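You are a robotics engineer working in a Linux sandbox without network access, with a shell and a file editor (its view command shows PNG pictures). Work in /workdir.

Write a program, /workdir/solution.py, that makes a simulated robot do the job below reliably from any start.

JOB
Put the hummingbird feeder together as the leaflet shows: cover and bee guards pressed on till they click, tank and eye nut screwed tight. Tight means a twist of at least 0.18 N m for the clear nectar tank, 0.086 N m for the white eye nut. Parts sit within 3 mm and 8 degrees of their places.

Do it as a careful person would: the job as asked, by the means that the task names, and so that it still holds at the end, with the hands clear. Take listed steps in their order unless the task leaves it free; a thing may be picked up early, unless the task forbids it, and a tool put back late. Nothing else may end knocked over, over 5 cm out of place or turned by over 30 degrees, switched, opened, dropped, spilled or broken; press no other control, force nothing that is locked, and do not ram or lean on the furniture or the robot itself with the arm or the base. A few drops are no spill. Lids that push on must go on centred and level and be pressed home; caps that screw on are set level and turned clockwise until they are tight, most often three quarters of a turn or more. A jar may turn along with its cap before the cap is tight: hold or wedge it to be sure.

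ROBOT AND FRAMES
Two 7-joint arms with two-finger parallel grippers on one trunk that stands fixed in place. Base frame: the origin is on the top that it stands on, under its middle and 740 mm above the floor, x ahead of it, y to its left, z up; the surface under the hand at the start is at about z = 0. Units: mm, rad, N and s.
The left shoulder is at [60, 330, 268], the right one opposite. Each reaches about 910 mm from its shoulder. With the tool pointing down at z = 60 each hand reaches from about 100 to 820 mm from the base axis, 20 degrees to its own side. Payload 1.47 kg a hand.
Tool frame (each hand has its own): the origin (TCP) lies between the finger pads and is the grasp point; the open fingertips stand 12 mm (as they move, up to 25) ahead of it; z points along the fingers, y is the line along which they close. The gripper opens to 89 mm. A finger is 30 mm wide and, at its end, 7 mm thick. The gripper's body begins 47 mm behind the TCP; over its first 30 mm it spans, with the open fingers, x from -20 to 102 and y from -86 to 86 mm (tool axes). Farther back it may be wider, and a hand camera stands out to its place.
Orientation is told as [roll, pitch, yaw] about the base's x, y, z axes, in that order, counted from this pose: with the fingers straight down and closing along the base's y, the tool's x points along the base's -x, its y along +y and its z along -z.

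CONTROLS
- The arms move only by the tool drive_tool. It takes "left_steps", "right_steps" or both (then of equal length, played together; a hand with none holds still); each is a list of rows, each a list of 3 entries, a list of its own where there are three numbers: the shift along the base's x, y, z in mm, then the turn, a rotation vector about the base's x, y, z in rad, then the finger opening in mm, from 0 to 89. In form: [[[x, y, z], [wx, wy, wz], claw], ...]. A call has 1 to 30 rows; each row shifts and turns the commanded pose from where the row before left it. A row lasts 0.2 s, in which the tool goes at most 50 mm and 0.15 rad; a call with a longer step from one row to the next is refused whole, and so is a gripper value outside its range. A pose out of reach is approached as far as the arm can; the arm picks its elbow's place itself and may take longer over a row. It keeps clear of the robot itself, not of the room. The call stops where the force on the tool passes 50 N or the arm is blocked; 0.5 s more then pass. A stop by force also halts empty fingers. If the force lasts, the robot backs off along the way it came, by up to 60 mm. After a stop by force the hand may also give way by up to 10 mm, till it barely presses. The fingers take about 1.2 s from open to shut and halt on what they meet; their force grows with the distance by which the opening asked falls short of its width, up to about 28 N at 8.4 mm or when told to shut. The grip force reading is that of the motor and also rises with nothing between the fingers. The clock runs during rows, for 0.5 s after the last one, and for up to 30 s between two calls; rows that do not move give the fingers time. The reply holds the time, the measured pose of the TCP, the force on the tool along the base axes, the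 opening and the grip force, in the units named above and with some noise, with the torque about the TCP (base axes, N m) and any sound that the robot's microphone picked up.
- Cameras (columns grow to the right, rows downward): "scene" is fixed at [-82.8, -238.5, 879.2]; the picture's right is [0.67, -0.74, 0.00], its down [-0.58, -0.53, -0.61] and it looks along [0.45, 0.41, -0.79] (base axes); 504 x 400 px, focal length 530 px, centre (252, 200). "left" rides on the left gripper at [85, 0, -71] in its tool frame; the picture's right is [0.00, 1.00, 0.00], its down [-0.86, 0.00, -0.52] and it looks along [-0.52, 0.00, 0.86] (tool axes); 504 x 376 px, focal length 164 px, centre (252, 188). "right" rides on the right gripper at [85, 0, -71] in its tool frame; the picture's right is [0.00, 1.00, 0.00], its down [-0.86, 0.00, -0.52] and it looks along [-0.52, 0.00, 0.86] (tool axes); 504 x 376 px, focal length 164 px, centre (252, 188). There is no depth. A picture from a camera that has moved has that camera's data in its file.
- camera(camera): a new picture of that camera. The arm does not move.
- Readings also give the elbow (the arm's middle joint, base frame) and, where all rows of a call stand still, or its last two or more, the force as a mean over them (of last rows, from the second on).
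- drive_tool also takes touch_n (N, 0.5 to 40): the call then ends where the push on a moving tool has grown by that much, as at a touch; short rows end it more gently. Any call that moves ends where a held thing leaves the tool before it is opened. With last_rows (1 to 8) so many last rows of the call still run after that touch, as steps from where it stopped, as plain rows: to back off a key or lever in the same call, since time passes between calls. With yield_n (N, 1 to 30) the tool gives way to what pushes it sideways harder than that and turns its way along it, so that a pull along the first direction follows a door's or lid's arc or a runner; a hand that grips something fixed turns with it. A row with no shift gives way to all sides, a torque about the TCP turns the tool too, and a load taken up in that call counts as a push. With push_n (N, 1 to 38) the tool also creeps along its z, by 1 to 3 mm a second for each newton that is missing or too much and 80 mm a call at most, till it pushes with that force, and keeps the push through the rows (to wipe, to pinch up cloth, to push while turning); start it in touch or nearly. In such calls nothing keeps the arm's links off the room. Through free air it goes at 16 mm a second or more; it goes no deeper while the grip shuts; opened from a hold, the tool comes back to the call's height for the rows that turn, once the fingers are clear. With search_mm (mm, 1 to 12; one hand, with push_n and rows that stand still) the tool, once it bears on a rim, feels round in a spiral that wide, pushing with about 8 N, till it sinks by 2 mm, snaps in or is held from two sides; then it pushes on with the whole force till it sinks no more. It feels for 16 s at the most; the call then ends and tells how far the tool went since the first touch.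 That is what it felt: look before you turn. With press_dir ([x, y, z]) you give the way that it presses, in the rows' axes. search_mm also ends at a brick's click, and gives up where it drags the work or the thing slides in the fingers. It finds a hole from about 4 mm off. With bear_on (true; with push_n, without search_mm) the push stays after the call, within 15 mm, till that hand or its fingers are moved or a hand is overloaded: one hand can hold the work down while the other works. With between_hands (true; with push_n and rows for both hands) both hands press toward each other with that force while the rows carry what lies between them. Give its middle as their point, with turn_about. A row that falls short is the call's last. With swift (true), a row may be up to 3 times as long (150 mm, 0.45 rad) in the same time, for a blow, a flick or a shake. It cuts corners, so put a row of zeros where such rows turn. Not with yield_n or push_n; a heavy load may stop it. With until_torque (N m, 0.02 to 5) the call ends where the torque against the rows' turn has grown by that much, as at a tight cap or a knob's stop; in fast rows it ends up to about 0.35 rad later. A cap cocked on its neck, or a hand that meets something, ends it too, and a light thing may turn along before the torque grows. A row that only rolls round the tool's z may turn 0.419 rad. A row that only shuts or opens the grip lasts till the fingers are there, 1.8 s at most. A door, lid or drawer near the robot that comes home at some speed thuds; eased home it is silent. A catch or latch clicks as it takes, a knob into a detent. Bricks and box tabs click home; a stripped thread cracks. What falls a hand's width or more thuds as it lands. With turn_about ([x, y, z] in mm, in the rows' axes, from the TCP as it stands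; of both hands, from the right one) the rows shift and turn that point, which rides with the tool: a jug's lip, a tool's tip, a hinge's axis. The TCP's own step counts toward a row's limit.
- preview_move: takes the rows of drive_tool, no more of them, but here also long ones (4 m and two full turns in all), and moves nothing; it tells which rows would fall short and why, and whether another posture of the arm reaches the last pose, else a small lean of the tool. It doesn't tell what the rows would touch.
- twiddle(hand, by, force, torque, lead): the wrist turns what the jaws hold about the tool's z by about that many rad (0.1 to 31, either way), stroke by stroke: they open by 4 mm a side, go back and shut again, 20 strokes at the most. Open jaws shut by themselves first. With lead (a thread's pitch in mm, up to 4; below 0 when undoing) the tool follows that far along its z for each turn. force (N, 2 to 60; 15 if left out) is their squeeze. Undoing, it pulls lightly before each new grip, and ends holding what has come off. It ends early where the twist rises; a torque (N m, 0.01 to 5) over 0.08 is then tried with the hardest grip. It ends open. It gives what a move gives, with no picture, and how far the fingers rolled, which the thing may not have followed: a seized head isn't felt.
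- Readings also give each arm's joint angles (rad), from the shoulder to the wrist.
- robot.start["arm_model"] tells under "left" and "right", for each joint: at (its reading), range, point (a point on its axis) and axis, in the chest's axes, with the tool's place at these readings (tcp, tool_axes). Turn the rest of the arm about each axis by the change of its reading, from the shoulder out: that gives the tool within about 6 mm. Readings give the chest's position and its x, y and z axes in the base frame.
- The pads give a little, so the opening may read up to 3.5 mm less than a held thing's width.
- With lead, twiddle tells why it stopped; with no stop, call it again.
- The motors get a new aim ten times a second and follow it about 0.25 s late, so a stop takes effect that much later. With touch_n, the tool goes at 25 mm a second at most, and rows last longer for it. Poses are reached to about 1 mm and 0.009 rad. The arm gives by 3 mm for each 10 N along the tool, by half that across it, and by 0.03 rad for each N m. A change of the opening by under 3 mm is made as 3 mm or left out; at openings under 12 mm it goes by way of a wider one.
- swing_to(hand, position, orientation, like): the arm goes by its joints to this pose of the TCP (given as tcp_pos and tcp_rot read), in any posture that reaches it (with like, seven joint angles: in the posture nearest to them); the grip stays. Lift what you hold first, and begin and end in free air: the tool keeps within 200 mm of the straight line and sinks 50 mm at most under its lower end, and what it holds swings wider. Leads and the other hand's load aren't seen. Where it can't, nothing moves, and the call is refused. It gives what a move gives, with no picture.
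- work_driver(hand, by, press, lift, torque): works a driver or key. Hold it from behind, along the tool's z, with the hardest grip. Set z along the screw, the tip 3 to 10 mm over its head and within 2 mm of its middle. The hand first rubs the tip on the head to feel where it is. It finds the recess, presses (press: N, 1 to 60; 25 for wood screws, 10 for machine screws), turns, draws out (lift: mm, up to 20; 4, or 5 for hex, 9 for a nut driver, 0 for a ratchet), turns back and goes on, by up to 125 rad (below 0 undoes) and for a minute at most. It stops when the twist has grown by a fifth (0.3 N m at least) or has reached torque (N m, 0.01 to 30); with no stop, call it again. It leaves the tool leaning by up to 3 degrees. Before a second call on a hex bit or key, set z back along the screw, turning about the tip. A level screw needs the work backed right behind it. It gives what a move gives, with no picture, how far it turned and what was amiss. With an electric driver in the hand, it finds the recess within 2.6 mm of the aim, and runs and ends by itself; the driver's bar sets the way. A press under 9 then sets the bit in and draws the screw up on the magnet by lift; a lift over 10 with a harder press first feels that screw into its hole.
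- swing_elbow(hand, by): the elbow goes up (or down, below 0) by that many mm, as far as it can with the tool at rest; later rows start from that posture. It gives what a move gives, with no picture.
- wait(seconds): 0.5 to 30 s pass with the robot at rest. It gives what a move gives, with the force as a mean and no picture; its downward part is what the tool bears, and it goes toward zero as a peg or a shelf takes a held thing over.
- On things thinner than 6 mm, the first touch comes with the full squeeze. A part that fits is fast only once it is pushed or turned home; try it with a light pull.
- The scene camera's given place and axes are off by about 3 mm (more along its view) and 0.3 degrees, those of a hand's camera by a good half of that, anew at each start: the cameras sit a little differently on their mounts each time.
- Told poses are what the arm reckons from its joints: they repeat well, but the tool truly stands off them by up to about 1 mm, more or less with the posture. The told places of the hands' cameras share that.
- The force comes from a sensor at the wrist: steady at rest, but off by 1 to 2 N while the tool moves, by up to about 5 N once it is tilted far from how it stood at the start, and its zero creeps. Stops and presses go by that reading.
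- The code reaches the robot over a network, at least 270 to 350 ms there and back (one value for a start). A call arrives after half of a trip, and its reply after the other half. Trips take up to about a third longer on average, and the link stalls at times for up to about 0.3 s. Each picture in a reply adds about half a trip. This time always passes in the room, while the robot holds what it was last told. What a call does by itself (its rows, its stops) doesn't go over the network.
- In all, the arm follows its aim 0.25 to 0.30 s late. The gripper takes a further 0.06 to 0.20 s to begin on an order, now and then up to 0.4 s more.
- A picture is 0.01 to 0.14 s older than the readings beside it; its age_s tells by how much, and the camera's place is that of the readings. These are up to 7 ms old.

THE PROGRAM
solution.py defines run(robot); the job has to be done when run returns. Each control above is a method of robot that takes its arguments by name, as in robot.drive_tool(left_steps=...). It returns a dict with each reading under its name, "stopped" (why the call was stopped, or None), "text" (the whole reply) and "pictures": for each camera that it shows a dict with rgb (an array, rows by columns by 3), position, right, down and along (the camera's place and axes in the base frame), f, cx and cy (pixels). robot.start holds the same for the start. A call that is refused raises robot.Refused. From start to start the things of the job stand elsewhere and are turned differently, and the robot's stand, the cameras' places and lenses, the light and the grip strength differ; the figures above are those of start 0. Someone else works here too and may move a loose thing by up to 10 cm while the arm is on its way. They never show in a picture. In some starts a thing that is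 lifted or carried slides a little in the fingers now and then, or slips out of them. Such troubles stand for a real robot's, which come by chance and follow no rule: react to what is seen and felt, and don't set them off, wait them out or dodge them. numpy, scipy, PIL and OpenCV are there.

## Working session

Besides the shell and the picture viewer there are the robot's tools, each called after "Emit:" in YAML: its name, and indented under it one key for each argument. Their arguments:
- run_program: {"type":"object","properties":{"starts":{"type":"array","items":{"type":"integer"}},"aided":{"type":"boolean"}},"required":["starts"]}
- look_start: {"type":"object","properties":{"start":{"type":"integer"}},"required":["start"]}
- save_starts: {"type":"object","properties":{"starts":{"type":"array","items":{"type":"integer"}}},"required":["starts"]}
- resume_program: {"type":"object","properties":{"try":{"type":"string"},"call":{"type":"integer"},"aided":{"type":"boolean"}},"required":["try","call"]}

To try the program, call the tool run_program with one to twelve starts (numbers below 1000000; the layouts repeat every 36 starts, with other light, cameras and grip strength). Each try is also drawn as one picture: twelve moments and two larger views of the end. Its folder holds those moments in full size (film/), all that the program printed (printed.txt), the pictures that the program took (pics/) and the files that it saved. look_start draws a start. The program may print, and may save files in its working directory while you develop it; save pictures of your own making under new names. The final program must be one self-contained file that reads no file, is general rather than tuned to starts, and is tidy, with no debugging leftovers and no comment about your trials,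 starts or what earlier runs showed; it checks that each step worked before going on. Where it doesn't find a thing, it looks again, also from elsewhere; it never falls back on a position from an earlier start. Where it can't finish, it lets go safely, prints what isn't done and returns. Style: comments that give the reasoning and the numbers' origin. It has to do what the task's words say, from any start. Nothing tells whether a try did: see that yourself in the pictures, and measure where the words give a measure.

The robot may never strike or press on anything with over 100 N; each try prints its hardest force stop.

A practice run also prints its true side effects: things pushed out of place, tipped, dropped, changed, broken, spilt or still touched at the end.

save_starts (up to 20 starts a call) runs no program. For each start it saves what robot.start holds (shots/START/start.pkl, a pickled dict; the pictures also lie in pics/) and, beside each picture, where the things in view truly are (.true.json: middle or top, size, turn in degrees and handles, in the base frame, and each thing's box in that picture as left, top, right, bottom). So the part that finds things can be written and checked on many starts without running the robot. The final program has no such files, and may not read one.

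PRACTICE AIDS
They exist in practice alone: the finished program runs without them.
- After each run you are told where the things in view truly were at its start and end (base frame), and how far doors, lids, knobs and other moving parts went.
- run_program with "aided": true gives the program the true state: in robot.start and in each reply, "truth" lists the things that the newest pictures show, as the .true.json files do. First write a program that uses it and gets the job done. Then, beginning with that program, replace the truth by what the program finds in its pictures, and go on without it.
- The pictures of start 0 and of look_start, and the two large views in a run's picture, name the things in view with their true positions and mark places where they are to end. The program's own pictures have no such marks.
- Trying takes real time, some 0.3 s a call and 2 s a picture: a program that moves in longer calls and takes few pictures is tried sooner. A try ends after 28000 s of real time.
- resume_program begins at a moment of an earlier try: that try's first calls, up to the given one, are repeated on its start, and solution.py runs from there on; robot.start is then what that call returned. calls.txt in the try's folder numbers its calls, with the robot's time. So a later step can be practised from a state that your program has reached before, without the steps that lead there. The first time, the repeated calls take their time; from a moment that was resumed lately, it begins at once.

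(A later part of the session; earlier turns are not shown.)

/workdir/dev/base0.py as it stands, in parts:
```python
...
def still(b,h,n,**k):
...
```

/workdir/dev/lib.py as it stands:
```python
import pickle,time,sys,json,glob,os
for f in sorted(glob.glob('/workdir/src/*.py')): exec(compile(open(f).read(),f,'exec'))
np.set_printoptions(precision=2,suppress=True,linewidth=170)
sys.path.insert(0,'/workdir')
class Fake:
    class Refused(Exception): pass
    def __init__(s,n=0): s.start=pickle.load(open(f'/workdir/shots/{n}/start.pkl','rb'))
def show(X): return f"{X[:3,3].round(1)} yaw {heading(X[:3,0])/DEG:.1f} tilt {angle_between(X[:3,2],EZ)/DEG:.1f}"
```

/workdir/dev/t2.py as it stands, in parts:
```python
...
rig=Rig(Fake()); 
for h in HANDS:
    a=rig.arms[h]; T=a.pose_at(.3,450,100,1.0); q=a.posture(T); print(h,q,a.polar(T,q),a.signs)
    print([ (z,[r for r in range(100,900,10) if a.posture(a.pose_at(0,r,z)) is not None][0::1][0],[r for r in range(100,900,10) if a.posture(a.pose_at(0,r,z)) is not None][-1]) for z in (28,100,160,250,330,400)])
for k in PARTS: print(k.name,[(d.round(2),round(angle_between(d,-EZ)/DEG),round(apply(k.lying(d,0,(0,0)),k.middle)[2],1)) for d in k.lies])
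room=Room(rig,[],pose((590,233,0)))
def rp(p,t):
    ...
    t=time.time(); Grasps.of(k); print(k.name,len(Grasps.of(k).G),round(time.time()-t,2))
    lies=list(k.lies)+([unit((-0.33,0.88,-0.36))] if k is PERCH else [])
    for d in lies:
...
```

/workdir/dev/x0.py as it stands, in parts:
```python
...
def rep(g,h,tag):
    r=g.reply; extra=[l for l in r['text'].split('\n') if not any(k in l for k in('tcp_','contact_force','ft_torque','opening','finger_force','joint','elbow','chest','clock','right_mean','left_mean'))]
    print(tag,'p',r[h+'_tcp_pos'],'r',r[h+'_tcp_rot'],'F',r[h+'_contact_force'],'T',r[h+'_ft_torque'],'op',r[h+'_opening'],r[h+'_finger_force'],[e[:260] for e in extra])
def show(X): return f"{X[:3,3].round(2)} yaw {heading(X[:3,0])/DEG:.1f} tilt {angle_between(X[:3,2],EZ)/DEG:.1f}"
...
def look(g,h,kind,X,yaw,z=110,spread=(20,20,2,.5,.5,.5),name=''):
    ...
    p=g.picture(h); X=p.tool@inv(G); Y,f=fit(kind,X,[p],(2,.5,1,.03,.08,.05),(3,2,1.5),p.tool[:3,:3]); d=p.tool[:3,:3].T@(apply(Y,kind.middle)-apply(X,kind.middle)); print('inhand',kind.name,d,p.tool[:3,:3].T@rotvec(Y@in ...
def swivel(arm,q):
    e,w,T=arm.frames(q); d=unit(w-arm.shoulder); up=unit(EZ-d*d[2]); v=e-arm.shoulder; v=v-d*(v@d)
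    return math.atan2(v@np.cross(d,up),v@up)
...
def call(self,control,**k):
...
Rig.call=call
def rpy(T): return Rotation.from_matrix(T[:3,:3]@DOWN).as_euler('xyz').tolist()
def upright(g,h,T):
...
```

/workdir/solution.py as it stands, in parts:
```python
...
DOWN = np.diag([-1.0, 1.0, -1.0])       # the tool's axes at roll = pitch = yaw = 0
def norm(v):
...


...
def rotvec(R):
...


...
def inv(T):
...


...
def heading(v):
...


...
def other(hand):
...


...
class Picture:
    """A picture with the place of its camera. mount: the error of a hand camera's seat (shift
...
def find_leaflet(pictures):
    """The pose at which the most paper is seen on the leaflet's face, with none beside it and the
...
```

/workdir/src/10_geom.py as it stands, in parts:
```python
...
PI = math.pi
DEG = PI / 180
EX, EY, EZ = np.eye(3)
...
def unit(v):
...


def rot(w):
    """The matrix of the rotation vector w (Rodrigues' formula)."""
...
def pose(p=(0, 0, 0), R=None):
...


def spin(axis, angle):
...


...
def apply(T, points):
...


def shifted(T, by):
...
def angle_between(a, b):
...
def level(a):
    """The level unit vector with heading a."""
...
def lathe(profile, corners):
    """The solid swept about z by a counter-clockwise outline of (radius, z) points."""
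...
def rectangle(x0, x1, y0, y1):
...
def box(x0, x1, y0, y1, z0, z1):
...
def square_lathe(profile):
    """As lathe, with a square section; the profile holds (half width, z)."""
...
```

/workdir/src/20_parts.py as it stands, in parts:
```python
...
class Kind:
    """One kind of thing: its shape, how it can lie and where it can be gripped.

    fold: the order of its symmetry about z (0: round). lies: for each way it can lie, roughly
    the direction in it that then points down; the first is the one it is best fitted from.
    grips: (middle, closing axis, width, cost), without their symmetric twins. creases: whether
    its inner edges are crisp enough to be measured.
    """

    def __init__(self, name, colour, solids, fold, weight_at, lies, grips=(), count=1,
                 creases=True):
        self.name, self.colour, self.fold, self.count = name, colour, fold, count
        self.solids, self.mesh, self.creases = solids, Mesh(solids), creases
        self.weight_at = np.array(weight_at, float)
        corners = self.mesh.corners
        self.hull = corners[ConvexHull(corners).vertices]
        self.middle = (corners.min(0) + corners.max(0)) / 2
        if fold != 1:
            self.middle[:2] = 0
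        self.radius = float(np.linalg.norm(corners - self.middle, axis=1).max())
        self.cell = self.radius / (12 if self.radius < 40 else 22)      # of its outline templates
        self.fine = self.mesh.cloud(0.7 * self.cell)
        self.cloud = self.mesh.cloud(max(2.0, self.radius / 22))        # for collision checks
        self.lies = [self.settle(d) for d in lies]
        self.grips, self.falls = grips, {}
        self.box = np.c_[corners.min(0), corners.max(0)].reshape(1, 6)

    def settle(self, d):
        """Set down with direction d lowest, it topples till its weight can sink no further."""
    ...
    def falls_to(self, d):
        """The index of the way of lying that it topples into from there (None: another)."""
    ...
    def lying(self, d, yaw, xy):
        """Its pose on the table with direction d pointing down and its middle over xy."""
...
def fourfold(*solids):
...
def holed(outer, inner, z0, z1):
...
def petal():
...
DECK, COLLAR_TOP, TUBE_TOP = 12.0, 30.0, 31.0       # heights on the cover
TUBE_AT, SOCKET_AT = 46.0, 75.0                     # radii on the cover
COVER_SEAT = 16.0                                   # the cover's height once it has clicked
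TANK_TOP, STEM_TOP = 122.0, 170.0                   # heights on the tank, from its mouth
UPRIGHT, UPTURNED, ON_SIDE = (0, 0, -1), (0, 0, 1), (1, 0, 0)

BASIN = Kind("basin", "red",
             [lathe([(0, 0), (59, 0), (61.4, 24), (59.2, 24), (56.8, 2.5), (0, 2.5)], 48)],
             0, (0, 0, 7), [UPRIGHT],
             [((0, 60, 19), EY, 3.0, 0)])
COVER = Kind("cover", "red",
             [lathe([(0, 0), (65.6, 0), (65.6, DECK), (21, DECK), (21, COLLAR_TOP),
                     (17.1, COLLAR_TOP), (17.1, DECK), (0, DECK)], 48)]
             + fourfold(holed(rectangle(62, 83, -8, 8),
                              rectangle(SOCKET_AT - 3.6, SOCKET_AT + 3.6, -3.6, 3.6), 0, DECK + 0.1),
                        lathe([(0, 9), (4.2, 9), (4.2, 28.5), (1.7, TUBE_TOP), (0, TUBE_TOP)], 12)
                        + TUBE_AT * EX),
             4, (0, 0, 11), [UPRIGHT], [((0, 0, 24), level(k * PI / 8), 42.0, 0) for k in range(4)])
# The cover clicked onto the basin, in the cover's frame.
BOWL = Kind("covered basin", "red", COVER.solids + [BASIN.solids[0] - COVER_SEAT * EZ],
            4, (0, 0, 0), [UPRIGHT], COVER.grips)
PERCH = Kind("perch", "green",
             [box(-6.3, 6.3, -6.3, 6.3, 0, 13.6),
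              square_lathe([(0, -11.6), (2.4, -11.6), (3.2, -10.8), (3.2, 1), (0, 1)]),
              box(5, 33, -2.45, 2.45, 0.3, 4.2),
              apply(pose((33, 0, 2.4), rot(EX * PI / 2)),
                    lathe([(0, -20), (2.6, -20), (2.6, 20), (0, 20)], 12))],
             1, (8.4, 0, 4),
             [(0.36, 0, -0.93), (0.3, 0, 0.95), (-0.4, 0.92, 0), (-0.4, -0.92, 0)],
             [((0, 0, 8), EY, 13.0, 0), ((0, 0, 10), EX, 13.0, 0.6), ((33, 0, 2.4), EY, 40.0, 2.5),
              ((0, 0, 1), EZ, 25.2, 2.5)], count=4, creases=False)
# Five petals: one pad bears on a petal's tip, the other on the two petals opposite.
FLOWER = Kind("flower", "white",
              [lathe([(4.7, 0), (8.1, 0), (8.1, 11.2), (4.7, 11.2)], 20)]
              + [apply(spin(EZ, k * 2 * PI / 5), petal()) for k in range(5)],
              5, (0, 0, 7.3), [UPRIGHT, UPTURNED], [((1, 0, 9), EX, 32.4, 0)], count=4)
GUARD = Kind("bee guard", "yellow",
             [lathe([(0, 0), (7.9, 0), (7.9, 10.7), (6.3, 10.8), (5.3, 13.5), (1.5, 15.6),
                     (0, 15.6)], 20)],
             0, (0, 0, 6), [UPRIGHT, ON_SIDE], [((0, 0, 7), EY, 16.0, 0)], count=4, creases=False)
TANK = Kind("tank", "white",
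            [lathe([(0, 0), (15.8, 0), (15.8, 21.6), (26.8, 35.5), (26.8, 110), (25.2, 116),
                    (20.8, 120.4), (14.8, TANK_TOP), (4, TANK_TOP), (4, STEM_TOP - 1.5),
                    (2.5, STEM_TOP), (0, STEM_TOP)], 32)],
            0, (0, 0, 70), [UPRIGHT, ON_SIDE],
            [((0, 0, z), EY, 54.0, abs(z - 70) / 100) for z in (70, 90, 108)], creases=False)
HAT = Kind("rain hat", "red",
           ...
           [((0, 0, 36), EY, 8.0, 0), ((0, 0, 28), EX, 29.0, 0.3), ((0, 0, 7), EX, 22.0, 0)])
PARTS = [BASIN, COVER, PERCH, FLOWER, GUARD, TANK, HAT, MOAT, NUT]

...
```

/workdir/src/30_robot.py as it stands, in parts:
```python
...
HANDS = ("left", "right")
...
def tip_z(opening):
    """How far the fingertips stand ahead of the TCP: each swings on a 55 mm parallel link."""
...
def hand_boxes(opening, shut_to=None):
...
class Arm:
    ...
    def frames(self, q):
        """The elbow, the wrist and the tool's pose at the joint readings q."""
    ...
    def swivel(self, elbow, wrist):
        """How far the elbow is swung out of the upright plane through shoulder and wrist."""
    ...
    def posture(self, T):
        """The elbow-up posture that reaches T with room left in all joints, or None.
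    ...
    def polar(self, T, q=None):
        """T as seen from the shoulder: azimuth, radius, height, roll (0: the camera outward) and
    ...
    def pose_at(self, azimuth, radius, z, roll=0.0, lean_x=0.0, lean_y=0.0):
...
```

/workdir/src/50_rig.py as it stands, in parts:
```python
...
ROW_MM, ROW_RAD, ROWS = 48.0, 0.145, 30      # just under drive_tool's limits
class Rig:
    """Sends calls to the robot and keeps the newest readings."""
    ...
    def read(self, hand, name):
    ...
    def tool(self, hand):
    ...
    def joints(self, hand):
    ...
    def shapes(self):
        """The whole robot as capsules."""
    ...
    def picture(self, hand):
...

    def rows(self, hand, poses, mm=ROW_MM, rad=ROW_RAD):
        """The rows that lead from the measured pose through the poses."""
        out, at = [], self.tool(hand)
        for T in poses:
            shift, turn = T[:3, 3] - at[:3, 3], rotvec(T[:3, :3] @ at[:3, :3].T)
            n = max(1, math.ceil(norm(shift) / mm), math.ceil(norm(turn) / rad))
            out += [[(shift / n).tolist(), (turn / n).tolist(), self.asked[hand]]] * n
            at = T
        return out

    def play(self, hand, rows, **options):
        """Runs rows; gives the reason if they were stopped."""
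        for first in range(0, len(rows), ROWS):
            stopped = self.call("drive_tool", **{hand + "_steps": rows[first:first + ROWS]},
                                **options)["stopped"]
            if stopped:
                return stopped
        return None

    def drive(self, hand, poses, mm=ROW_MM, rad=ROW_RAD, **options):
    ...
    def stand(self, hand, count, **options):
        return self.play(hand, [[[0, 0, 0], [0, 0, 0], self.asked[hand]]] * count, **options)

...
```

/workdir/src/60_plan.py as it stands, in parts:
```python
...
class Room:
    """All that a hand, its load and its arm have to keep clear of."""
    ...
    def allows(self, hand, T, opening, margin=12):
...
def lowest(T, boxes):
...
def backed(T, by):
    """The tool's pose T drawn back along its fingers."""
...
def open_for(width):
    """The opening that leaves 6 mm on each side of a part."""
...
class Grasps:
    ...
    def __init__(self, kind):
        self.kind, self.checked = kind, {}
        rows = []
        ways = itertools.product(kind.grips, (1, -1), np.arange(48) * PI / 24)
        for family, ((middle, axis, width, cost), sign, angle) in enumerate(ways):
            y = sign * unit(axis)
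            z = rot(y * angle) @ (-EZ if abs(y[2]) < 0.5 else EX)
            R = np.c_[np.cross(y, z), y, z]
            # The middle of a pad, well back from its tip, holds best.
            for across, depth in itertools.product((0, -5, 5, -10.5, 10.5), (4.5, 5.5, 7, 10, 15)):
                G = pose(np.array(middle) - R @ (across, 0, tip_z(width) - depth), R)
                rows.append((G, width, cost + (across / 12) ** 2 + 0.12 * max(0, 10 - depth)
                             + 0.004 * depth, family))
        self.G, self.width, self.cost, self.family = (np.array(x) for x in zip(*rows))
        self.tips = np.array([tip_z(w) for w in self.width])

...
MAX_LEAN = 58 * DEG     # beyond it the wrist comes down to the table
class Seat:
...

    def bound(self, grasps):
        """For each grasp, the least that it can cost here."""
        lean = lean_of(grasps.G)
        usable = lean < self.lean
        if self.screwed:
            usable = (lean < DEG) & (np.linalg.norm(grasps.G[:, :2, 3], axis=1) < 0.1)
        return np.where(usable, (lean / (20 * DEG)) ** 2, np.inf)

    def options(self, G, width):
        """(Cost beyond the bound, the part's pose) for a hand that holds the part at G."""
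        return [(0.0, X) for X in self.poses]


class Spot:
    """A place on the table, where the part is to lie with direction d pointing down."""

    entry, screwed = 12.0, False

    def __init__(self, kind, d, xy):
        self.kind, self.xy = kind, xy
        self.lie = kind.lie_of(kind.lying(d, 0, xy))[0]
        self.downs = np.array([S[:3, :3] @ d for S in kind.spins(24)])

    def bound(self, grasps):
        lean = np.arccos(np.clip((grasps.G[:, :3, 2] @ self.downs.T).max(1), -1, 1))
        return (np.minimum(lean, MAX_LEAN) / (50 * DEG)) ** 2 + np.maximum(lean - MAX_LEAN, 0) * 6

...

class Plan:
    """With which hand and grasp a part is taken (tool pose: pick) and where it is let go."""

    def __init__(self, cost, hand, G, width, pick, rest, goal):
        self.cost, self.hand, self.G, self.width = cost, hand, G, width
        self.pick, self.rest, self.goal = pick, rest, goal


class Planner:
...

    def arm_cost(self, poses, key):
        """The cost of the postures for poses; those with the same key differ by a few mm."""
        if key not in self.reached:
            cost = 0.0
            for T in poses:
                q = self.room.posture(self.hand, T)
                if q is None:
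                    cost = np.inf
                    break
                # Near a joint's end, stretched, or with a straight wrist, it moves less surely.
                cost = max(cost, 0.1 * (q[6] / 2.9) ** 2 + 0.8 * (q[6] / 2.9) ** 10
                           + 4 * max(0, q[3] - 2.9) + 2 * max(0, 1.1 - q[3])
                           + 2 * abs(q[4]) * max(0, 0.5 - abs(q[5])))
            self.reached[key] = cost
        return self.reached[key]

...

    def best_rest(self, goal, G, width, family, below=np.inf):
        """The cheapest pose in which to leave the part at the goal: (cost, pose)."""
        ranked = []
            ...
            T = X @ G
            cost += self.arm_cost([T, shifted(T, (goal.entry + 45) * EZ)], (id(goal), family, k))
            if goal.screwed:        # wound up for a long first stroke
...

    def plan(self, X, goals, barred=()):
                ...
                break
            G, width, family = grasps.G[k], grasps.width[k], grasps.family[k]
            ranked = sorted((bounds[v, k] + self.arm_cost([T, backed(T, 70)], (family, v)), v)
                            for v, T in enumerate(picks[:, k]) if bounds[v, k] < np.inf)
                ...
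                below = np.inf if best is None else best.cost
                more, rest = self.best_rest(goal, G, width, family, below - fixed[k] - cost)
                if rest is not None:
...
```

```bash
cd /workdir && python3 - <<'EOF'
s=open('src/20_parts.py').read()
s=s.replace("self.lies = [self.settle(d) for d in lies]","self.lies = [unit(d) for d in lies]")
s=s.replace("for each way it can lie, roughly\n    the direction in it that then points down; the first is the one it is best fitted from.\n    grips: (middle, closing axis, width, cost), without their symmetric twins. creases: whether\n    its inner edges are crisp enough to be measured.",
"for each way it can lie, the\n    direction in it that then points down; the first is the one it is best fitted from. grips:\n    (middle, closing axis, width, how far the face reaches beyond its middle, cost), without their\n    symmetric twins. creases: whether its inner edges are crisp enough to be measured.")
a=s.index("BASIN = Kind"); b=s.index("PARTS = [")
s=s[:a]+'''BASIN = Kind("basin", "red",
             [lathe([(0, 0), (59, 0), (61.4, 24), (59.2, 24), (56.8, 2.5), (0, 2.5)], 48)],
             0, (0, 0, 7), [UPRIGHT], [((0, 60, 20), EY, 4.0, 0, 0)])
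COVER = Kind("cover", "red",
             [lathe([(0, 0), (65.6, 0), (65.6, DECK), (21, DECK), (21, COLLAR_TOP),
                     (17.1, COLLAR_TOP), (17.1, DECK), (0, DECK)], 48)]
             + fourfold(holed(rectangle(62, 83, -8, 8),
                              rectangle(SOCKET_AT - 3.6, SOCKET_AT + 3.6, -3.6, 3.6), 0, DECK + 0.1),
                        lathe([(0, 9), (4.2, 9), (4.2, 28.5), (1.7, TUBE_TOP), (0, TUBE_TOP)], 12)
                        + TUBE_AT * EX),
             4, (0, 0, 11), [UPRIGHT], [((0, 0, 24), level(k * PI / 8), 42.0, 0, 0) for k in range(4)])
# The cover clicked onto the basin, in the cover's frame.
BOWL = Kind("covered basin", "red", COVER.solids + [BASIN.solids[0] - COVER_SEAT * EZ],
            4, (0, 0, 0), [UPRIGHT], COVER.grips)
PERCH = Kind("perch", "green",
             [box(-6.3, 6.3, -6.3, 6.3, 0, 13.6),
              square_lathe([(0, -11.6), (2.4, -11.6), (3.2, -10.8), (3.2, 1), (0, 1)]),
              box(5, 33, -2.45, 2.45, 0.3, 4.2),
              apply(pose((33, 0, 2.4), rot(EX * PI / 2)),
                    lathe([(0, -20), (2.6, -20), (2.6, 20), (0, 20)], 12))],
             1, (8.4, 0, 4),
             [(0.355, 0, -0.935), (0.3, 0, 0.954), (-0.35, 0.937, 0), (-0.35, -0.937, 0),
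              (-0.32, 0.885, -0.34), (-0.32, -0.885, -0.34)],
             [((0, 0, 7.5), EY, 13.0, 3, 0), ((0, 0, 10), EX, 13.0, 2, 0.6),
              ((33, 14, 2.4), EX, 5.2, 0, 1.0), ((33, -14, 2.4), EX, 5.2, 0, 1.0)],
             count=4, creases=False)
# Five petals: one pad bears on a petal's tip, the other on the two petals opposite.
FLOWER = Kind("flower", "white",
              [lathe([(4.7, 0), (8.1, 0), (8.1, 11.2), (4.7, 11.2)], 20)]
              + [apply(spin(EZ, k * 2 * PI / 5), petal()) for k in range(5)],
              5, (0, 0, 7.0), [UPRIGHT, UPTURNED],
              [((1, 0, 9), EX, 32.4, 0, 0), ((0, 0, 2), EX, 16.2, 1, 0.5)], count=4)
GUARD = Kind("bee guard", "yellow",
             [lathe([(0, 0), (7.9, 0), (7.9, 10.7), (6.3, 10.8), (5.3, 13.5), (1.5, 15.6),
                     (0, 15.6)], 20)],
             0, (0, 0, 6), [UPRIGHT, ON_SIDE], [((0, 0, 7), EY, 16.0, 1, 0)], count=4, creases=False)
TANK = Kind("tank", "white",
            [lathe([(0, 0), (15.8, 0), (15.8, 21.6), (26.8, 35.5), (26.8, 110), (25.2, 116),
                    (20.8, 120.4), (14.8, TANK_TOP), (4, TANK_TOP), (4, STEM_TOP - 1.5),
                    (2.5, STEM_TOP), (0, STEM_TOP)], 32)],
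            0, (0, 0, 70), [UPRIGHT, ON_SIDE],
            [((0, 0, z), EY, 54.0, 0, abs(z - 70) / 100) for z in (70, 90, 108)], creases=False)
HAT = Kind("rain hat", "red",
           [lathe([(4.1, 14), (12, 14), (59, 0), (61.8, 0), (61.8, 2), (12, 17.1), (12, 30),
                   (4.1, 30)], 48)],
           0, (0, 0, 10), [UPRIGHT], [((0, 0, 27), EY, 24.0, 0, 0)])
MOAT = Kind("ant moat", "green",
            [lathe([(4.25, 0), (20, 0), (23, 20), (21.2, 20), (18.5, 2.5), (8, 2.5), (8, 22),
                    (4.25, 22)], 32)],
            0, (0, 0, 8), [UPRIGHT, UPTURNED, (0.99, 0, -0.15)], [((0, 0, 18), EY, 46.0, 0, 0)])
NUT = Kind("eye nut", "white",
           [lathe([(3.9, 0), (11, 0), (11, 13.3), (9, 15.9), (0, 15.9), (0, 10), (3.9, 10)], 24),
            apply(pose((0, 0, 28), rot(EX * PI / 2)),
                  lathe([(8.5, -3.8), (12.8, -3.8), (14.4, -1.5), (14.4, 1.5), (12.8, 3.8),
                         (8.5, 3.8), (6.9, 1.5), (6.9, -1.5)], 24))],
           2, (0, 0, 17), [UPRIGHT, (0, 0.974, 0.225), (0.993, 0, -0.12)],
           [((0, 0, 36), EY, 7.6, 0, 0), ((0, 0, 28), EX, 29.0, 0.5, 0.3), ((0, 0, 7), EX, 22.0, 2, 0)])
'''+s[b:]
open('src/20_parts.py','w').write(s)

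s=open('src/60_plan.py').read()
s=s.replace("((middle, axis, width, cost), sign, angle)","((middle, axis, width, reach, cost), sign, angle)")
a=s.index("            # The middle of a pad"); b=s.index("        self.G, self.width, self.cost")
s=s[:a]+'''            # The pad covers the grip by 4 mm at least; its middle, back from the tip, holds best.
            edge = 11 + reach
            for across, depth in itertools.product((0, -5, 5, -9, 9, -edge, edge),
                                                   (4 - reach, 5, 7, 10, 15)):
                G = pose(np.array(middle) - R @ (across, 0, tip_z(width) - depth), R)
                rows.append((G, width, cost + (across / 12) ** 2 + 0.12 * max(0, 10 - depth)
                             + 0.004 * depth, family))
'''+s[b:]
a=s.index("    def bound(self, grasps):\n        lean = np.arccos"); b=s.index("class Plan:")
s=s[:a]+'''    def bound(self, grasps):
        lean = np.arccos(np.clip((grasps.G[:, :3, 2] @ self.downs.T).max(1), -1, 1))
        return (np.minimum(lean, MAX_LEAN) / (50 * DEG)) ** 2 + np.maximum(lean - MAX_LEAN, 0) * 2

    def options(self, G, width):
        """Where the hand can't turn a small part all the way, it lets go where the part will
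        topple the rest, and a little over the table if the fingers would reach it first."""
        kind, small = self.kind, self.kind.radius < 35
        lie = self.downs[(self.downs @ G[:3, 2]).argmax()]
        lean, axis = angle_between(lie, G[:3, 2]), unit(np.cross(lie, G[:3, 2]))
        boxes, least = hand_boxes(open_for(width), width), max(0.0, lean - MAX_LEAN)
        best = (np.inf, None, None)
        for short in np.arange(least, min(lean, 75 * DEG) + 1e-6, 6 * DEG):
            d, beyond = (rot(axis * a) @ lie for a in (short, short + 12 * DEG))
            if short > 0 and not (small and kind.falls_to(beyond) == self.lie):
                break
            drop = max(0.0, 2.0 - lowest(kind.lying(d, 0, self.xy) @ G, boxes))
            cost = 2 * (short - least) + 0.25 * drop
            if drop <= (12 if small else 0) and cost < best[0]:
                best = (cost, d, drop)
        cost, d, drop = best
        return [] if d is None else [(cost, shifted(kind.lying(d, k * PI / 12, self.xy), drop * EZ))
                                     for k in range(24)]


'''+s[b:]
s=s.replace("cost += self.arm_cost([T, shifted(T, (goal.entry + 45) * EZ)], (id(goal), family, k))","cost += self.arm_cost([T, shifted(T, (goal.entry + 45) * EZ)])")
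s=s.replace('''    def arm_cost(self, poses, key):
        """The cost of the postures for poses; those with the same key differ by a few mm."""
''','''    def arm_cost(self, poses):
        """The cost of the postures for poses, kept for others within a few mm and degrees."""
        key = np.round(np.array(poses)[:, :3, 1:] * (15, 15, 1 / 25)).astype(int).tobytes()
''')
s=s.replace("self.arm_cost([T, backed(T, 70)], (family, v))","self.arm_cost([T, backed(T, 70)])")
s=s.replace("def best_rest(self, goal, G, width, family, below=np.inf)","def best_rest(self, goal, G, width, below=np.inf)").replace("self.best_rest(goal, G, width, family, below","self.best_rest(goal, G, width, below")
s=s.replace("G, width, family = grasps.G[k], grasps.width[k], grasps.family[k]","G, width = grasps.G[k], grasps.width[k]")
s=s.replace("+ 0.004 * depth, family))","+ 0.004 * depth))").replace("self.G, self.width, self.cost, self.family =","self.G, self.width, self.cost =")
s=s.replace("for family, ((middle, axis, width, reach, cost), sign, angle) in enumerate(ways):","for (middle, axis, width, reach, cost), sign, angle in ways:")
open('src/60_plan.py','w').write(s)
s=open('dev/t2.py').read()
s=s.replace("lies=list(k.lies)+([unit((-0.33,0.88,-0.36))] if k is PERCH else [])","lies=k.lies")
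s=s.replace("for h in HANDS:","for h in ():").replace("for k in PARTS: print","for k in (): print").replace("for k in PARTS:\n","for k in (PERCH,FLOWER,GUARD,TANK,MOAT,NUT):\n")
open('dev/t2.py','w').write(s)
EOF
python3 dev/t2.py
```

```text
perch 13440 0.1
  lie [ 0.35  0.   -0.93]   cost 0.06 w 13.0 pick lean 2 place lean 2 rest tilt 21 drop 0.0 mid in tool [11.08  0.   26.57] tip 24.9 t 0.05
  lie [ 0.35  0.   -0.93]   cost 0.04 w 13.0 pick lean 2 place lean 2 rest tilt 21 drop 0.0 mid in tool [-11.08   0.    26.57] tip 24.9 t 0.04
  lie [0.3  0.   0.95]   cost 5.19 w 13.0 pick lean 35 place lean 58 rest tilt 70 drop 0.0 mid in tool [-5.09  0.   31.63] tip 24.9 t 0.17
  lie [0.3  0.   0.95]   cost 6.16 w 13.0 pick lean 35 place lean 58 rest tilt 70 drop 0.0 mid in tool [-5.09  0.   31.63] tip 24.9 t 0.29
  lie [-0.35  0.94  0.  ]   cost 5.34 w 5.2 pick lean 36 place lean 46 rest tilt 23 drop 0.4 mid in tool [ -5.21 -18.32  33.45] tip 24.6 t 1.00
  lie [-0.35  0.94  0.  ]   cost 4.72 w 5.2 pick lean 25 place lean 58 rest tilt 26 drop 1.0 mid in tool [ -8.73 -18.32  31.51] tip 24.6 t 1.24
  lie [-0.35 -0.94  0.  ]   cost 4.70 w 5.2 pick lean 25 place lean 58 rest tilt 26 drop 1.0 mid in tool [-8.73 18.32 31.51] tip 24.6 t 0.74
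  lie [-0.35 -0.94  0.  ]   cost 4.71 w 5.2 pick lean 25 place lean 58 rest tilt 26 drop 1.0 mid in tool [-8.73 18.32 31.51] tip 24.6 t 1.32
  lie [-0.32  0.88 -0.34]   cost 4.48 w 5.2 pick lean 56 place lean 1 rest tilt 14 drop 1.0 mid in tool [-18.16  18.32  14.6 ] tip 24.6 t 1.10
  lie [-0.32  0.88 -0.34]   cost 3.72 w 5.2 pick lean 56 place lean 1 rest tilt 14 drop 0.0 mid in tool [-18.16  18.32  19.6 ] tip 24.6 t 1.32
  lie [-0.32 -0.88 -0.34]   cost 3.77 w 5.2 pick lean 49 place lean 12 rest tilt 16 drop 0.0 mid in tool [17.4  18.32 26.28] tip 24.6 t 0.88
  lie [-0.32 -0.88 -0.34]   cost 3.78 w 5.2 pick lean 49 place lean 12 rest tilt 16 drop 0.0 mid in tool [17.4  18.32 26.28] tip 24.6 t 1.32
flower 6720 0.05
  lie [ 0.  0. -1.]   cost 0.47 w 32.4 pick lean 0 place lean 0 rest tilt 0 drop 0.0 mid in tool [ 0.    1.   20.93] tip 24.5 t 0.05
  lie [ 0.  0. -1.]   cost 0.46 w 32.4 pick lean 0 place lean 0 rest tilt 0 drop 0.0 mid in tool [ 0.    1.   20.93] tip 24.5 t 0.05
  lie [0. 0. 1.]   none 0.51
  lie [0. 0. 1.]   none 0.48
bee guard 3360 0.02
  lie [ 0.  0. -1.]   cost 0.70 w 16.0 pick lean 0 place lean 0 rest tilt 0 drop 0.0 mid in tool [ 0.    0.   19.19] tip 25.0 t 0.08
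  lie [ 0.  0. -1.]   cost 0.70 w 16.0 pick lean 0 place lean 0 rest tilt 0 drop 0.0 mid in tool [ 0.    0.   19.19] tip 25.0 t 0.08
  lie [1. 0. 0.]   cost 3.66 w 16.0 pick lean 0 place lean 58 rest tilt 32 drop 0.0 mid in tool [-8.2   0.   19.99] tip 25.0 t 1.04
  lie [1. 0. 0.]   cost 4.42 w 16.0 pick lean 8 place lean 58 rest tilt 24 drop 0.0 mid in tool [-8.21  0.   21.89] tip 25.0 t 0.93
tank 10080 0.07
  lie [ 0.  0. -1.]   cost 0.76 w 54.0 pick lean 30 place lean 30 rest tilt 0 drop 0.0 mid in tool [-7.5   0.   -1.02] tip 22.0 t 1.38
  lie [ 0.  0. -1.]   cost 0.76 w 54.0 pick lean 30 place lean 30 rest tilt 0 drop 0.0 mid in tool [-7.5   0.   -1.02] tip 22.0 t 1.30
  lie [1. 0. 0.]   cost 1.71 w 54.0 pick lean 37 place lean 52 rest tilt 0 drop 0.0 mid in tool [11.9   0.    2.84] tip 22.0 t 0.11
  lie [1. 0. 0.]   cost 1.87 w 54.0 pick lean 37 place lean 53 rest tilt 0 drop 0.0 mid in tool [-11.9    0.     2.84] tip 22.0 t 0.11
ant moat 3360 0.03
  lie [ 0.  0. -1.]   cost 0.04 w 46.0 pick lean 0 place lean 0 rest tilt 0 drop 0.0 mid in tool [ 0.    0.   20.19] tip 23.2 t 0.08
  lie [ 0.  0. -1.]   cost 0.04 w 46.0 pick lean 0 place lean 0 rest tilt 0 drop 0.0 mid in tool [ 0.    0.   20.19] tip 23.2 t 0.08
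  lie [0. 0. 1.]   none 0.01
  lie [0. 0. 1.]   none 0.01
  lie [ 0.99  0.   -0.15]   cost 1.56 w 46.0 pick lean 36 place lean 45 rest tilt 0 drop 0.0 mid in tool [-9.95  0.   18.14] tip 23.2 t 0.38
  lie [ 0.99  0.   -0.15]   cost 1.98 w 46.0 pick lean 36 place lean 39 rest tilt 6 drop 0.0 mid in tool [ 4.95  0.   18.14] tip 23.2 t 0.36
eye nut 10080 0.08
  lie [ 0.  0. -1.]   cost 0.05 w 7.6 pick lean 0 place lean 0 rest tilt 0 drop 0.0 mid in tool [ 0.    0.   29.51] tip 24.8 t 0.04
  lie [ 0.  0. -1.]   cost 0.04 w 7.6 pick lean 0 place lean 0 rest tilt 0 drop 0.0 mid in tool [ 0.    0.   29.51] tip 24.8 t 0.04
  lie [0.   0.97 0.23]   cost 4.52 w 29.0 pick lean 51 place lean 41 rest tilt 12 drop 0.0 mid in tool [-6.14  0.   23.84] tip 24.7 t 0.83
  lie [0.   0.97 0.23]   cost 4.06 w 29.0 pick lean 28 place lean 58 rest tilt 17 drop 0.0 mid in tool [ 2.47  0.   22.97] tip 24.7 t 0.64
  lie [ 0.99  0.   -0.12]   cost 1.94 w 7.6 pick lean 16 place lean 58 rest tilt 9 drop 0.0 mid in tool [-13.64   0.    20.4 ] tip 24.8 t 0.11
  lie [ 0.99  0.   -0.12]   cost 2.50 w 7.6 pick lean 38 place lean 45 rest tilt 0 drop 0.0 mid in tool [ 5.44  0.   28.19] tip 24.8 t 0.28
```

```bash
cd /workdir && cat > dev/t4.py <<'EOF'
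exec(open('/workdir/dev/lib.py').read())
for s in range(0,40,3):
    rig=Rig(Fake(s)); out=[]
    for h in HANDS:
        q=rig.joints(h); a=rig.arms[h]; e,w,T=a.frames(q); out.append(f"{T[:3,3].round()} {q.round(1)} sw{a.swivel(e,w)/DEG:.0f}")
    print(s,*out)
EOF
python3 dev/t4.py
```

```text
0 [378. 377. 308.] [-0.9 -0.7  0.6  2.3  0.3  1.4  2.6] sw31 [462. -19. 332.] [ 0.4  0.1  0.2  1.6 -0.   1.4 -2.5] sw2
3 [460.  49. 260.] [ 0.5  0.   0.2  1.9 -0.   1.2 -2.5] sw0 [ 466. -459.  269.] [-1.1 -0.2  0.7  2.1  0.2  1.2  2.7] sw11
6 [390.  41. 328.] [ 0.6 -0.1  0.1  1.9  0.   1.4 -2.4] sw1 [ 429. -445.  242.] [-1.2 -0.4  0.8  2.3  0.3  1.2  2.6] sw22
9 [386.  63. 342.] [ 0.6 -0.2  0.   1.9  0.   1.4 -2.5] sw1 [ 395. -240.  293.] [ 1.3 -0.7 -0.8  2.3 -0.5  1.4 -2.4] sw40
12 [460. -44. 249.] [ 0.6  0.3  0.1  1.7 -0.   1.2 -2.4] sw2 [ 366. -455.  329.] [-0.9 -0.6  0.4  2.2  0.2  1.4  2.5] sw19
15 [427. 178. 304.] [ 0.7 -0.3 -0.3  2.1 -0.1  1.3 -2.7] sw5 [ 356. -164.  326.] [ 1.  -0.5 -0.4  2.2 -0.2  1.4 -2.4] sw18
18 [342. 371. 347.] [-0.9 -0.8  0.5  2.3  0.3  1.6  2.6] sw34 [462.  23. 279.] [ 0.6  0.2  0.2  1.6 -0.   1.3 -2.4] sw2
21 [412. 212. 319.] [ 1.5 -0.6 -0.8  2.1 -0.5  1.5 -2.4] sw39 [456. -77. 260.] [ 0.5 -0.   0.1  2.   0.   1.2 -2.6] sw0
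24 [524. 346. 262.] [ 1.3  1.1 -1.9  1.9  1.   1.7  2.4] sw75 [384. -79. 343.] [ 0.8 -0.2 -0.1  2.  -0.   1.4 -2.5] sw2
27 [436. 154. 282.] [ 0.7 -0.2 -0.2  2.1 -0.1  1.2 -2.7] sw4 [ 371. -122.  328.] [ 1.1 -0.4 -0.4  2.1 -0.2  1.4 -2.4] sw13
30 [407. 394. 334.] [-0.6 -0.5  0.3  2.2  0.1  1.4  2.8] sw12 [457. -78. 243.] [ 0.5 -0.   0.1  2.   0.   1.1 -2.6] sw0
33 [448. 116. 263.] [ 0.6 -0.1 -0.   2.1 -0.   1.2 -2.6] sw0 [ 386. -256.  347.] [ 1.3 -0.7 -0.7  2.1 -0.5  1.6 -2.4] sw44
36 [460. 424. 244.] [-0.7 -0.2  0.4  2.2  0.1  1.1  2.8] sw6 [463. -22. 299.] [ 0.5  0.1  0.2  1.7 -0.   1.3 -2.5] sw1
39 [387.  65. 326.] [ 0.8 -0.2 -0.1  2.  -0.   1.4 -2.4] sw2 [ 417. -412.  264.] [-1.1 -0.5  0.7  2.3  0.3  1.3  2.6] sw24
```

```bash
cd /workdir && cat > src/70_move.py <<'EOF'


# ======================================================================================
# Moving about
# ======================================================================================

class Trouble(Exception):
    """A step has not worked. It may be tried again after a new look."""


HIGH = 350.0        # a tool at this height clears the leaflet (265 mm) and the finished feeder


class Mover:
    """Takes the hands from place to place, one at a time while the other waits aside."""

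    def __init__(self, robot):
        self.rig = Rig(robot)
        self.things, self.leaflet = [], None
        self.load = None            # (thing, its pose in the tool frame) while a part is held
        self.aside = set()

    def room(self, *without):
        without += () if self.load is None else (self.load[0],)
        return Room(self.rig, [t for t in self.things if t not in without], self.leaflet)

    def move(self, hand, poses, **options):
        """A drive that has to arrive."""
        stopped = self.rig.drive(hand, poses, **options)
        self.check_arrival(hand, poses[-1], stopped)

    def check_arrival(self, hand, goal, stopped):
        off = inv(goal) @ self.rig.tool(hand)
        if stopped or norm(off[:3, 3]) > 4 or norm(rotvec(off)) > 0.06:
            raise Trouble(f"the {hand} hand did not arrive ({stopped or 'out of reach'})")

    def rise(self, hand, z):
        T = self.rig.tool(hand)
        if T[2, 3] < z - 2:
            self.rig.drive(hand, [shifted(T, (z - T[2, 3]) * EZ)])

    def elbow_up(self, hand):
        """Brings the arm into the postures that the planning counts on."""
        rig, arm = self.rig, self.rig.arms[hand]

        def is_up():
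            q = rig.joints(hand)
            return arm.swivel(*arm.frames(q)[:2]) < 24 * DEG and max(abs(q[2]), abs(q[4])) < 1.7

        if is_up():
            return
        rig.call("swing_elbow", hand=hand, by=400)
        if not is_up():
            # A swing by the joints may sink by 50 mm and stray by 200 mm, so it is made high up.
            self.rise(hand, HIGH + 60)
            T = arm.pose_at(0, 380, HIGH + 60)
            try:
                rig.call("swing_to", hand=hand, position=T[:3, 3].tolist(), like=arm.posture(T).tolist(),
                         orientation=Rotation.from_matrix(T[:3, :3] @ DOWN).as_euler("xyz").tolist())
            except rig.robot.Refused:
                pass

    def get_ready(self):
        """Lifts both hands and turns their last joints away from the ends of their range."""
        for hand in HANDS:
            self.rise(hand, HIGH)
            arm = self.rig.arms[hand]
            at = arm.polar(self.rig.tool(hand), self.rig.joints(hand))
            self.rig.drive(hand, [arm.pose_at(*at[:3], np.clip(at[3], -1.8, 1.8))])
            self.elbow_up(hand)

    def step_aside(self, hand):
        """Parks a hand high up, as far from the other arm as the railing allows."""
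        if hand in self.aside:
            return
        arm = self.rig.arms[hand]
        for azimuth, radius in itertools.product((60, 85, 110, 135, 30, 0), (420, 340)):
            T = arm.pose_at(arm.side * azimuth * DEG, radius, HIGH)
            if self.room().allows(hand, T, 89) and self.follow_route(hand, T):
                self.aside.add(hand)
                return

    def travel(self, hand, goal):
        self.step_aside(other(hand))
        self.aside.discard(hand)
        if not self.follow_route(hand, goal):
            raise Trouble(f"there is no free way for the {hand} hand")

    def follow_route(self, hand, goal):
        """Takes the first free way that the robot's own preview passes; False if there is none."""
        rig = self.rig
        load = None if self.load is None else (self.load[0].kind, self.load[1])
        opening = max(rig.asked[hand], rig.opening(hand))
        routes = self.room().routes(hand, rig.tool(hand), rig.joints(hand), goal, opening, load)
        for legs in itertools.islice(routes, 6):
            sketch = [T for leg in legs for T in leg[::-3][::-1]]
            rows = rig.rows(hand, sketch, np.inf, np.inf)
            if len(rows) > 1 and not rig.in_reach(hand, rows):
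                continue
            rows, at = [], None
            for leg in legs:        # a still row at each corner keeps the arm from cutting it
                rows += rig.rows(hand, leg, start=at) + rig.still(hand, 1)
                at = leg[-1]
            self.check_arrival(hand, goal, rig.play(hand, rows[:-1]))
            if goal[2, 3] > 100:
                self.elbow_up(hand)
            return True
        return False
EOF
python3 - <<'EOF'
s=open('/workdir/src/50_rig.py').read()
s=s.replace('''    def rows(self, hand, poses, mm=ROW_MM, rad=ROW_RAD):
        """The rows that lead from the measured pose through the poses."""
        out, at = [], self.tool(hand)
''','''    def rows(self, hand, poses, mm=ROW_MM, rad=ROW_RAD, start=None):
        """The rows that lead through the poses, from start or else from the measured pose."""
        out, at = [], self.tool(hand) if start is None else start
''')
s=s.replace('''    def play(self''','''    def still(self, hand, count):
        return [[[0, 0, 0], [0, 0, 0], self.asked[hand]]] * count

    def in_reach(self, hand, rows):
        try:
            return "fall short" not in self.call("preview_move", **{hand + "_steps": rows})["text"]
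        except self.robot.Refused:
            return False

    def play(self''')
s=s.replace("return self.play(hand, [[[0, 0, 0], [0, 0, 0], self.asked[hand]]] * count, **options)","return self.play(hand, self.still(hand, count), **options)")
open('/workdir/src/50_rig.py','w').write(s)
s=open('/workdir/dev/x0.py').read()
a=s.index("def swivel(arm"); b=s.index("def rpy(T)")
open('/workdir/dev/log.py','w').write("\n\nimport time, pickle\nnp.set_printoptions(precision=2,suppress=True,linewidth=170)\n"+s[a:b].replace("extra=[l for l in r['text']","extra=[l.replace('the force on the tool changed by as much as was asked','touch').split('; the commanded')[0] for l in r['text']")+'''def show(X): return f"{X[:3,3].round(1)} yaw {heading(X[:3,0])/DEG:.1f} tilt {angle_between(X[:3,2],EZ)/DEG:.1f}"
''')
EOF
cat > dev/s1.py <<'EOF'
def run(robot):
    m=Mover(robot); rig=m.rig
    pics=[Picture(robot.start['pictures'][h],rig.shapes(),rig.tool(h),89,rig.mounts[h]) for h in HANDS]+[Picture(robot.start['pictures']['scene'],rig.shapes())]
    m.leaflet=find_leaflet(pics); m.get_ready(); out=[]; truth={}
    for h in HANDS:
        arm=rig.arms[h]
        for az,r,roll in ((55,400,0),(55,430,-2.0),(5,520,-2.4),(0,440,0),(-50,480,0),(-50,480,2.2)):
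            T=arm.pose_at(arm.side*az*DEG,r,300,arm.side*roll)
            for z in (300,HIGH):
                T[2,3]=z
                if m.room().allows(h,T,89):
                    try: m.travel(h,T)
                    except Trouble as e: print(e); continue
                    p=rig.picture(h); out.append(dict(shot=rig.reply['pictures'][h],shapes=p.robot_shapes,tool=p.tool,hand=h))
                    for t in rig.reply.get('truth') or []: truth[(t['name'],tuple(t['centre']))]=t
                    break
            else: print('skip',h,az,r,roll)
    pickle.dump(dict(views=out,truth=list(truth.values()),leaflet=m.leaflet),open('survey.pkl','wb')); print(len(out),len(truth))
EOF
cat src/[1-7]0*.py dev/log.py dev/s1.py > solution.py
```

```text
(no output)
```

Emit:
run_program:
  starts: [10,14,18]
  aided: true

```text
start 10: the program ran to its end; ended at 71 s after 39 calls; force stops 0; side effects: none; picture: runs/017_start10/film.png
truly, at the start (base frame, mm): feeder basin middle [556.0, 48.0, 12.0], turned -11.0 degrees; green perch middle [210.0, -85.0, 8.0], turned -40.0 degrees; white feeder flower middle [682.0, 103.0, 6.0], turned -108.0 degrees; green perch middle [448.0, -80.0, 8.0], turned 58.0 degrees; white feeder flower middle [406.0, -180.0, 6.0], turned 102.0 degrees; green perch middle [224.0, 163.0, 8.0], turned -58.0 degrees; white feeder flower middle [334.0, -49.0, 6.0], turned -159.0 degrees; green perch middle [405.0, 40.0, 13.0], turned 13.0 degrees; white feeder flower middle [532.0, -106.0, 6.0], turned -134.0 degrees; red rain hat middle [846.0, -161.0, 15.0], turned 162.0 degrees; green ant moat middle [865.0, 306.0, 11.0], turned -7.0 degrees; feeder cover middle [815.0, 45.0, 16.0], turned 180.0 degrees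; yellow bee guard middle [473.0, -182.0, 8.0], turned 126.0 degrees; yellow bee guard middle [451.0, 223.0, 8.0], turned -36.0 degrees; yellow bee guard middle [425.0, -25.0, 8.0], turned -127.0 degrees; yellow bee guard middle [364.0, 291.0, 8.0], turned -42.0 degrees
truly, at the end (base frame, mm): feeder basin middle [556.0, 48.0, 12.0], turned -11.0 degrees; green perch middle [210.0, -85.0, 8.0], turned -40.0 degrees; white feeder flower middle [682.0, 103.0, 6.0], turned -108.0 degrees; green perch middle [448.0, -80.0, 8.0], turned 58.0 degrees; white feeder flower middle [406.0, -180.0, 6.0], turned 102.0 degrees; green perch middle [224.0, 163.0, 8.0], turned -58.0 degrees; white feeder flower middle [334.0, -49.0, 6.0], turned -159.0 degrees; green perch middle [405.0, 40.0, 13.0], turned 13.0 degrees; white feeder flower middle [532.0, -106.0, 6.0], turned -134.0 degrees; red rain hat middle [846.0, -161.0, 15.0], turned 162.0 degrees; green ant moat middle [865.0, 306.0, 11.0], turned -7.0 degrees; feeder cover middle [815.0, 45.0, 16.0], turned 180.0 degrees; yellow bee guard middle [473.0, -182.0, 8.0], turned 126.0 degrees; yellow bee guard middle [451.0, 223.0, 8.0], turned -36.0 degrees; yellow bee guard middle [425.0, -25.0, 8.0], turned -127.0 degrees; yellow bee guard middle [364.0, 291.0, 8.0], turned -42.0 degrees
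skip right 55 400 0
skip right 55 430 -2.0
10 16

start 14: the program ran to its end; ended at 50 s after 45 calls; force stops 0; side effects: none; picture: runs/017_start14/film.png
truly, at the start (base frame, mm): feeder basin middle [444.0, -225.0, 12.0], turned 56.0 degrees; green perch middle [568.0, -345.0, 8.0], turned -61.0 degrees; white feeder flower middle [707.0, -288.0, 6.0], turned 125.0 degrees; green perch middle [777.0, -456.0, 8.0], turned 16.0 degrees; white feeder flower middle [591.0, -213.0, 6.0], turned 127.0 degrees; green perch middle [639.0, -391.0, 8.0], turned 31.0 degrees; white feeder flower middle [660.0, -472.0, 6.0], turned -89.0 degrees; green perch middle [322.0, -376.0, 8.0], turned -151.0 degrees; white feeder flower middle [405.0, -514.0, 6.0], turned 41.0 degrees; red rain hat middle [360.0, 13.0, 15.0], turned -122.0 degrees; green ant moat middle [120.0, 136.0, 11.0], turned 38.0 degrees; feeder cover middle [138.0, -103.0, 16.0], turned 111.0 degrees; yellow bee guard middle [828.0, -416.0, 8.0], turned 99.0 degrees; yellow bee guard middle [535.0, -389.0, 8.0], turned -151.0 degrees; yellow bee guard middle [530.0, -102.0, 8.0], turned 172.0 degrees; yellow bee guard middle [481.0, -612.0, 8.0], turned 6.0 degrees
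truly, at the end (base frame, mm): feeder basin middle [444.0, -225.0, 12.0], turned 56.0 degrees; green perch middle [568.0, -345.0, 8.0], turned -61.0 degrees; white feeder flower middle [707.0, -288.0, 6.0], turned 125.0 degrees; green perch middle [777.0, -456.0, 8.0], turned 16.0 degrees; white feeder flower middle [591.0, -213.0, 6.0], turned 127.0 degrees; green perch middle [639.0, -391.0, 8.0], turned 31.0 degrees; white feeder flower middle [660.0, -472.0, 6.0], turned -89.0 degrees; green perch middle [322.0, -376.0, 8.0], turned -151.0 degrees; white feeder flower middle [405.0, -514.0, 6.0], turned 41.0 degrees; red rain hat middle [360.0, 13.0, 15.0], turned -122.0 degrees; green ant moat middle [120.0, 136.0, 11.0], turned 38.0 degrees; feeder cover middle [138.0, -103.0, 16.0], turned 111.0 degrees; yellow bee guard middle [828.0, -416.0, 8.0], turned 99.0 degrees; yellow bee guard middle [535.0, -389.0, 8.0], turned -151.0 degrees; yellow bee guard middle [530.0, -102.0, 8.0], turned 172.0 degrees; yellow bee guard middle [481.0, -612.0, 8.0], turned 6.0 degrees
skip left 55 400 0
skip left 55 430 -2.0
skip left 5 520 -2.4
skip left 0 440 0
there is no free way for the right hand
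there is no free way for the right hand
skip right -50 480 0
there is no free way for the right hand
there is no free way for the right hand
skip right -50 480 2.2
6 16

start 18: the program ran to its end; ended at 77 s after 43 calls; force stops 0; side effects: none; picture: runs/017_start18/film.png
truly, at the start (base frame, mm): feeder basin middle [374.0, 131.0, 12.0], turned 3.0 degrees; green perch middle [243.0, 102.0, 8.0], turned 160.0 degrees; white feeder flower middle [518.0, 184.0, 6.0], turned 125.0 degrees; green perch middle [513.0, 68.0, 8.0], turned -132.0 degrees; white feeder flower middle [459.0, 12.0, 6.0], turned -171.0 degrees; green perch middle [153.0, -82.0, 20.0], turned 10.0 degrees; white feeder flower middle [534.0, -122.0, 6.0], turned 66.0 degrees; green perch middle [466.0, -57.0, 8.0], turned 29.0 degrees; white feeder flower middle [127.0, -105.0, 6.0], turned 122.0 degrees; red rain hat middle [477.0, 385.0, 15.0], turned -94.0 degrees; green ant moat middle [468.0, 639.0, 11.0], turned 146.0 degrees; feeder cover middle [265.0, 333.0, 16.0], turned -159.0 degrees; yellow bee guard middle [526.0, 241.0, 8.0], turned -109.0 degrees; yellow bee guard middle [415.0, -219.0, 8.0], turned 168.0 degrees; yellow bee guard middle [375.0, -167.0, 8.0], turned -169.0 degrees; yellow bee guard middle [299.0, 2.0, 8.0], turned -180.0 degrees
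truly, at the end (base frame, mm): feeder basin middle [374.0, 131.0, 12.0], turned 3.0 degrees; green perch middle [243.0, 102.0, 8.0], turned 160.0 degrees; white feeder flower middle [518.0, 184.0, 6.0], turned 125.0 degrees; green perch middle [513.0, 68.0, 8.0], turned -132.0 degrees; white feeder flower middle [459.0, 12.0, 6.0], turned -171.0 degrees; green perch middle [153.0, -82.0, 20.0], turned 10.0 degrees; white feeder flower middle [534.0, -122.0, 6.0], turned 66.0 degrees; green perch middle [466.0, -57.0, 8.0], turned 29.0 degrees; white feeder flower middle [127.0, -105.0, 6.0], turned 122.0 degrees; red rain hat middle [477.0, 385.0, 15.0], turned -94.0 degrees; green ant moat middle [468.0, 639.0, 11.0], turned 146.0 degrees; feeder cover middle [265.0, 333.0, 16.0], turned -159.0 degrees; yellow bee guard middle [526.0, 241.0, 8.0], turned -109.0 degrees; yellow bee guard middle [415.0, -219.0, 8.0], turned 168.0 degrees; yellow bee guard middle [375.0, -167.0, 8.0], turned -169.0 degrees; yellow bee guard middle [299.0, 2.0, 8.0], turned -180.0 degrees
12 17
```

```bash
cd /workdir; ls runs | tail -3
```

```text
017_start10
017_start14
017_start18
```

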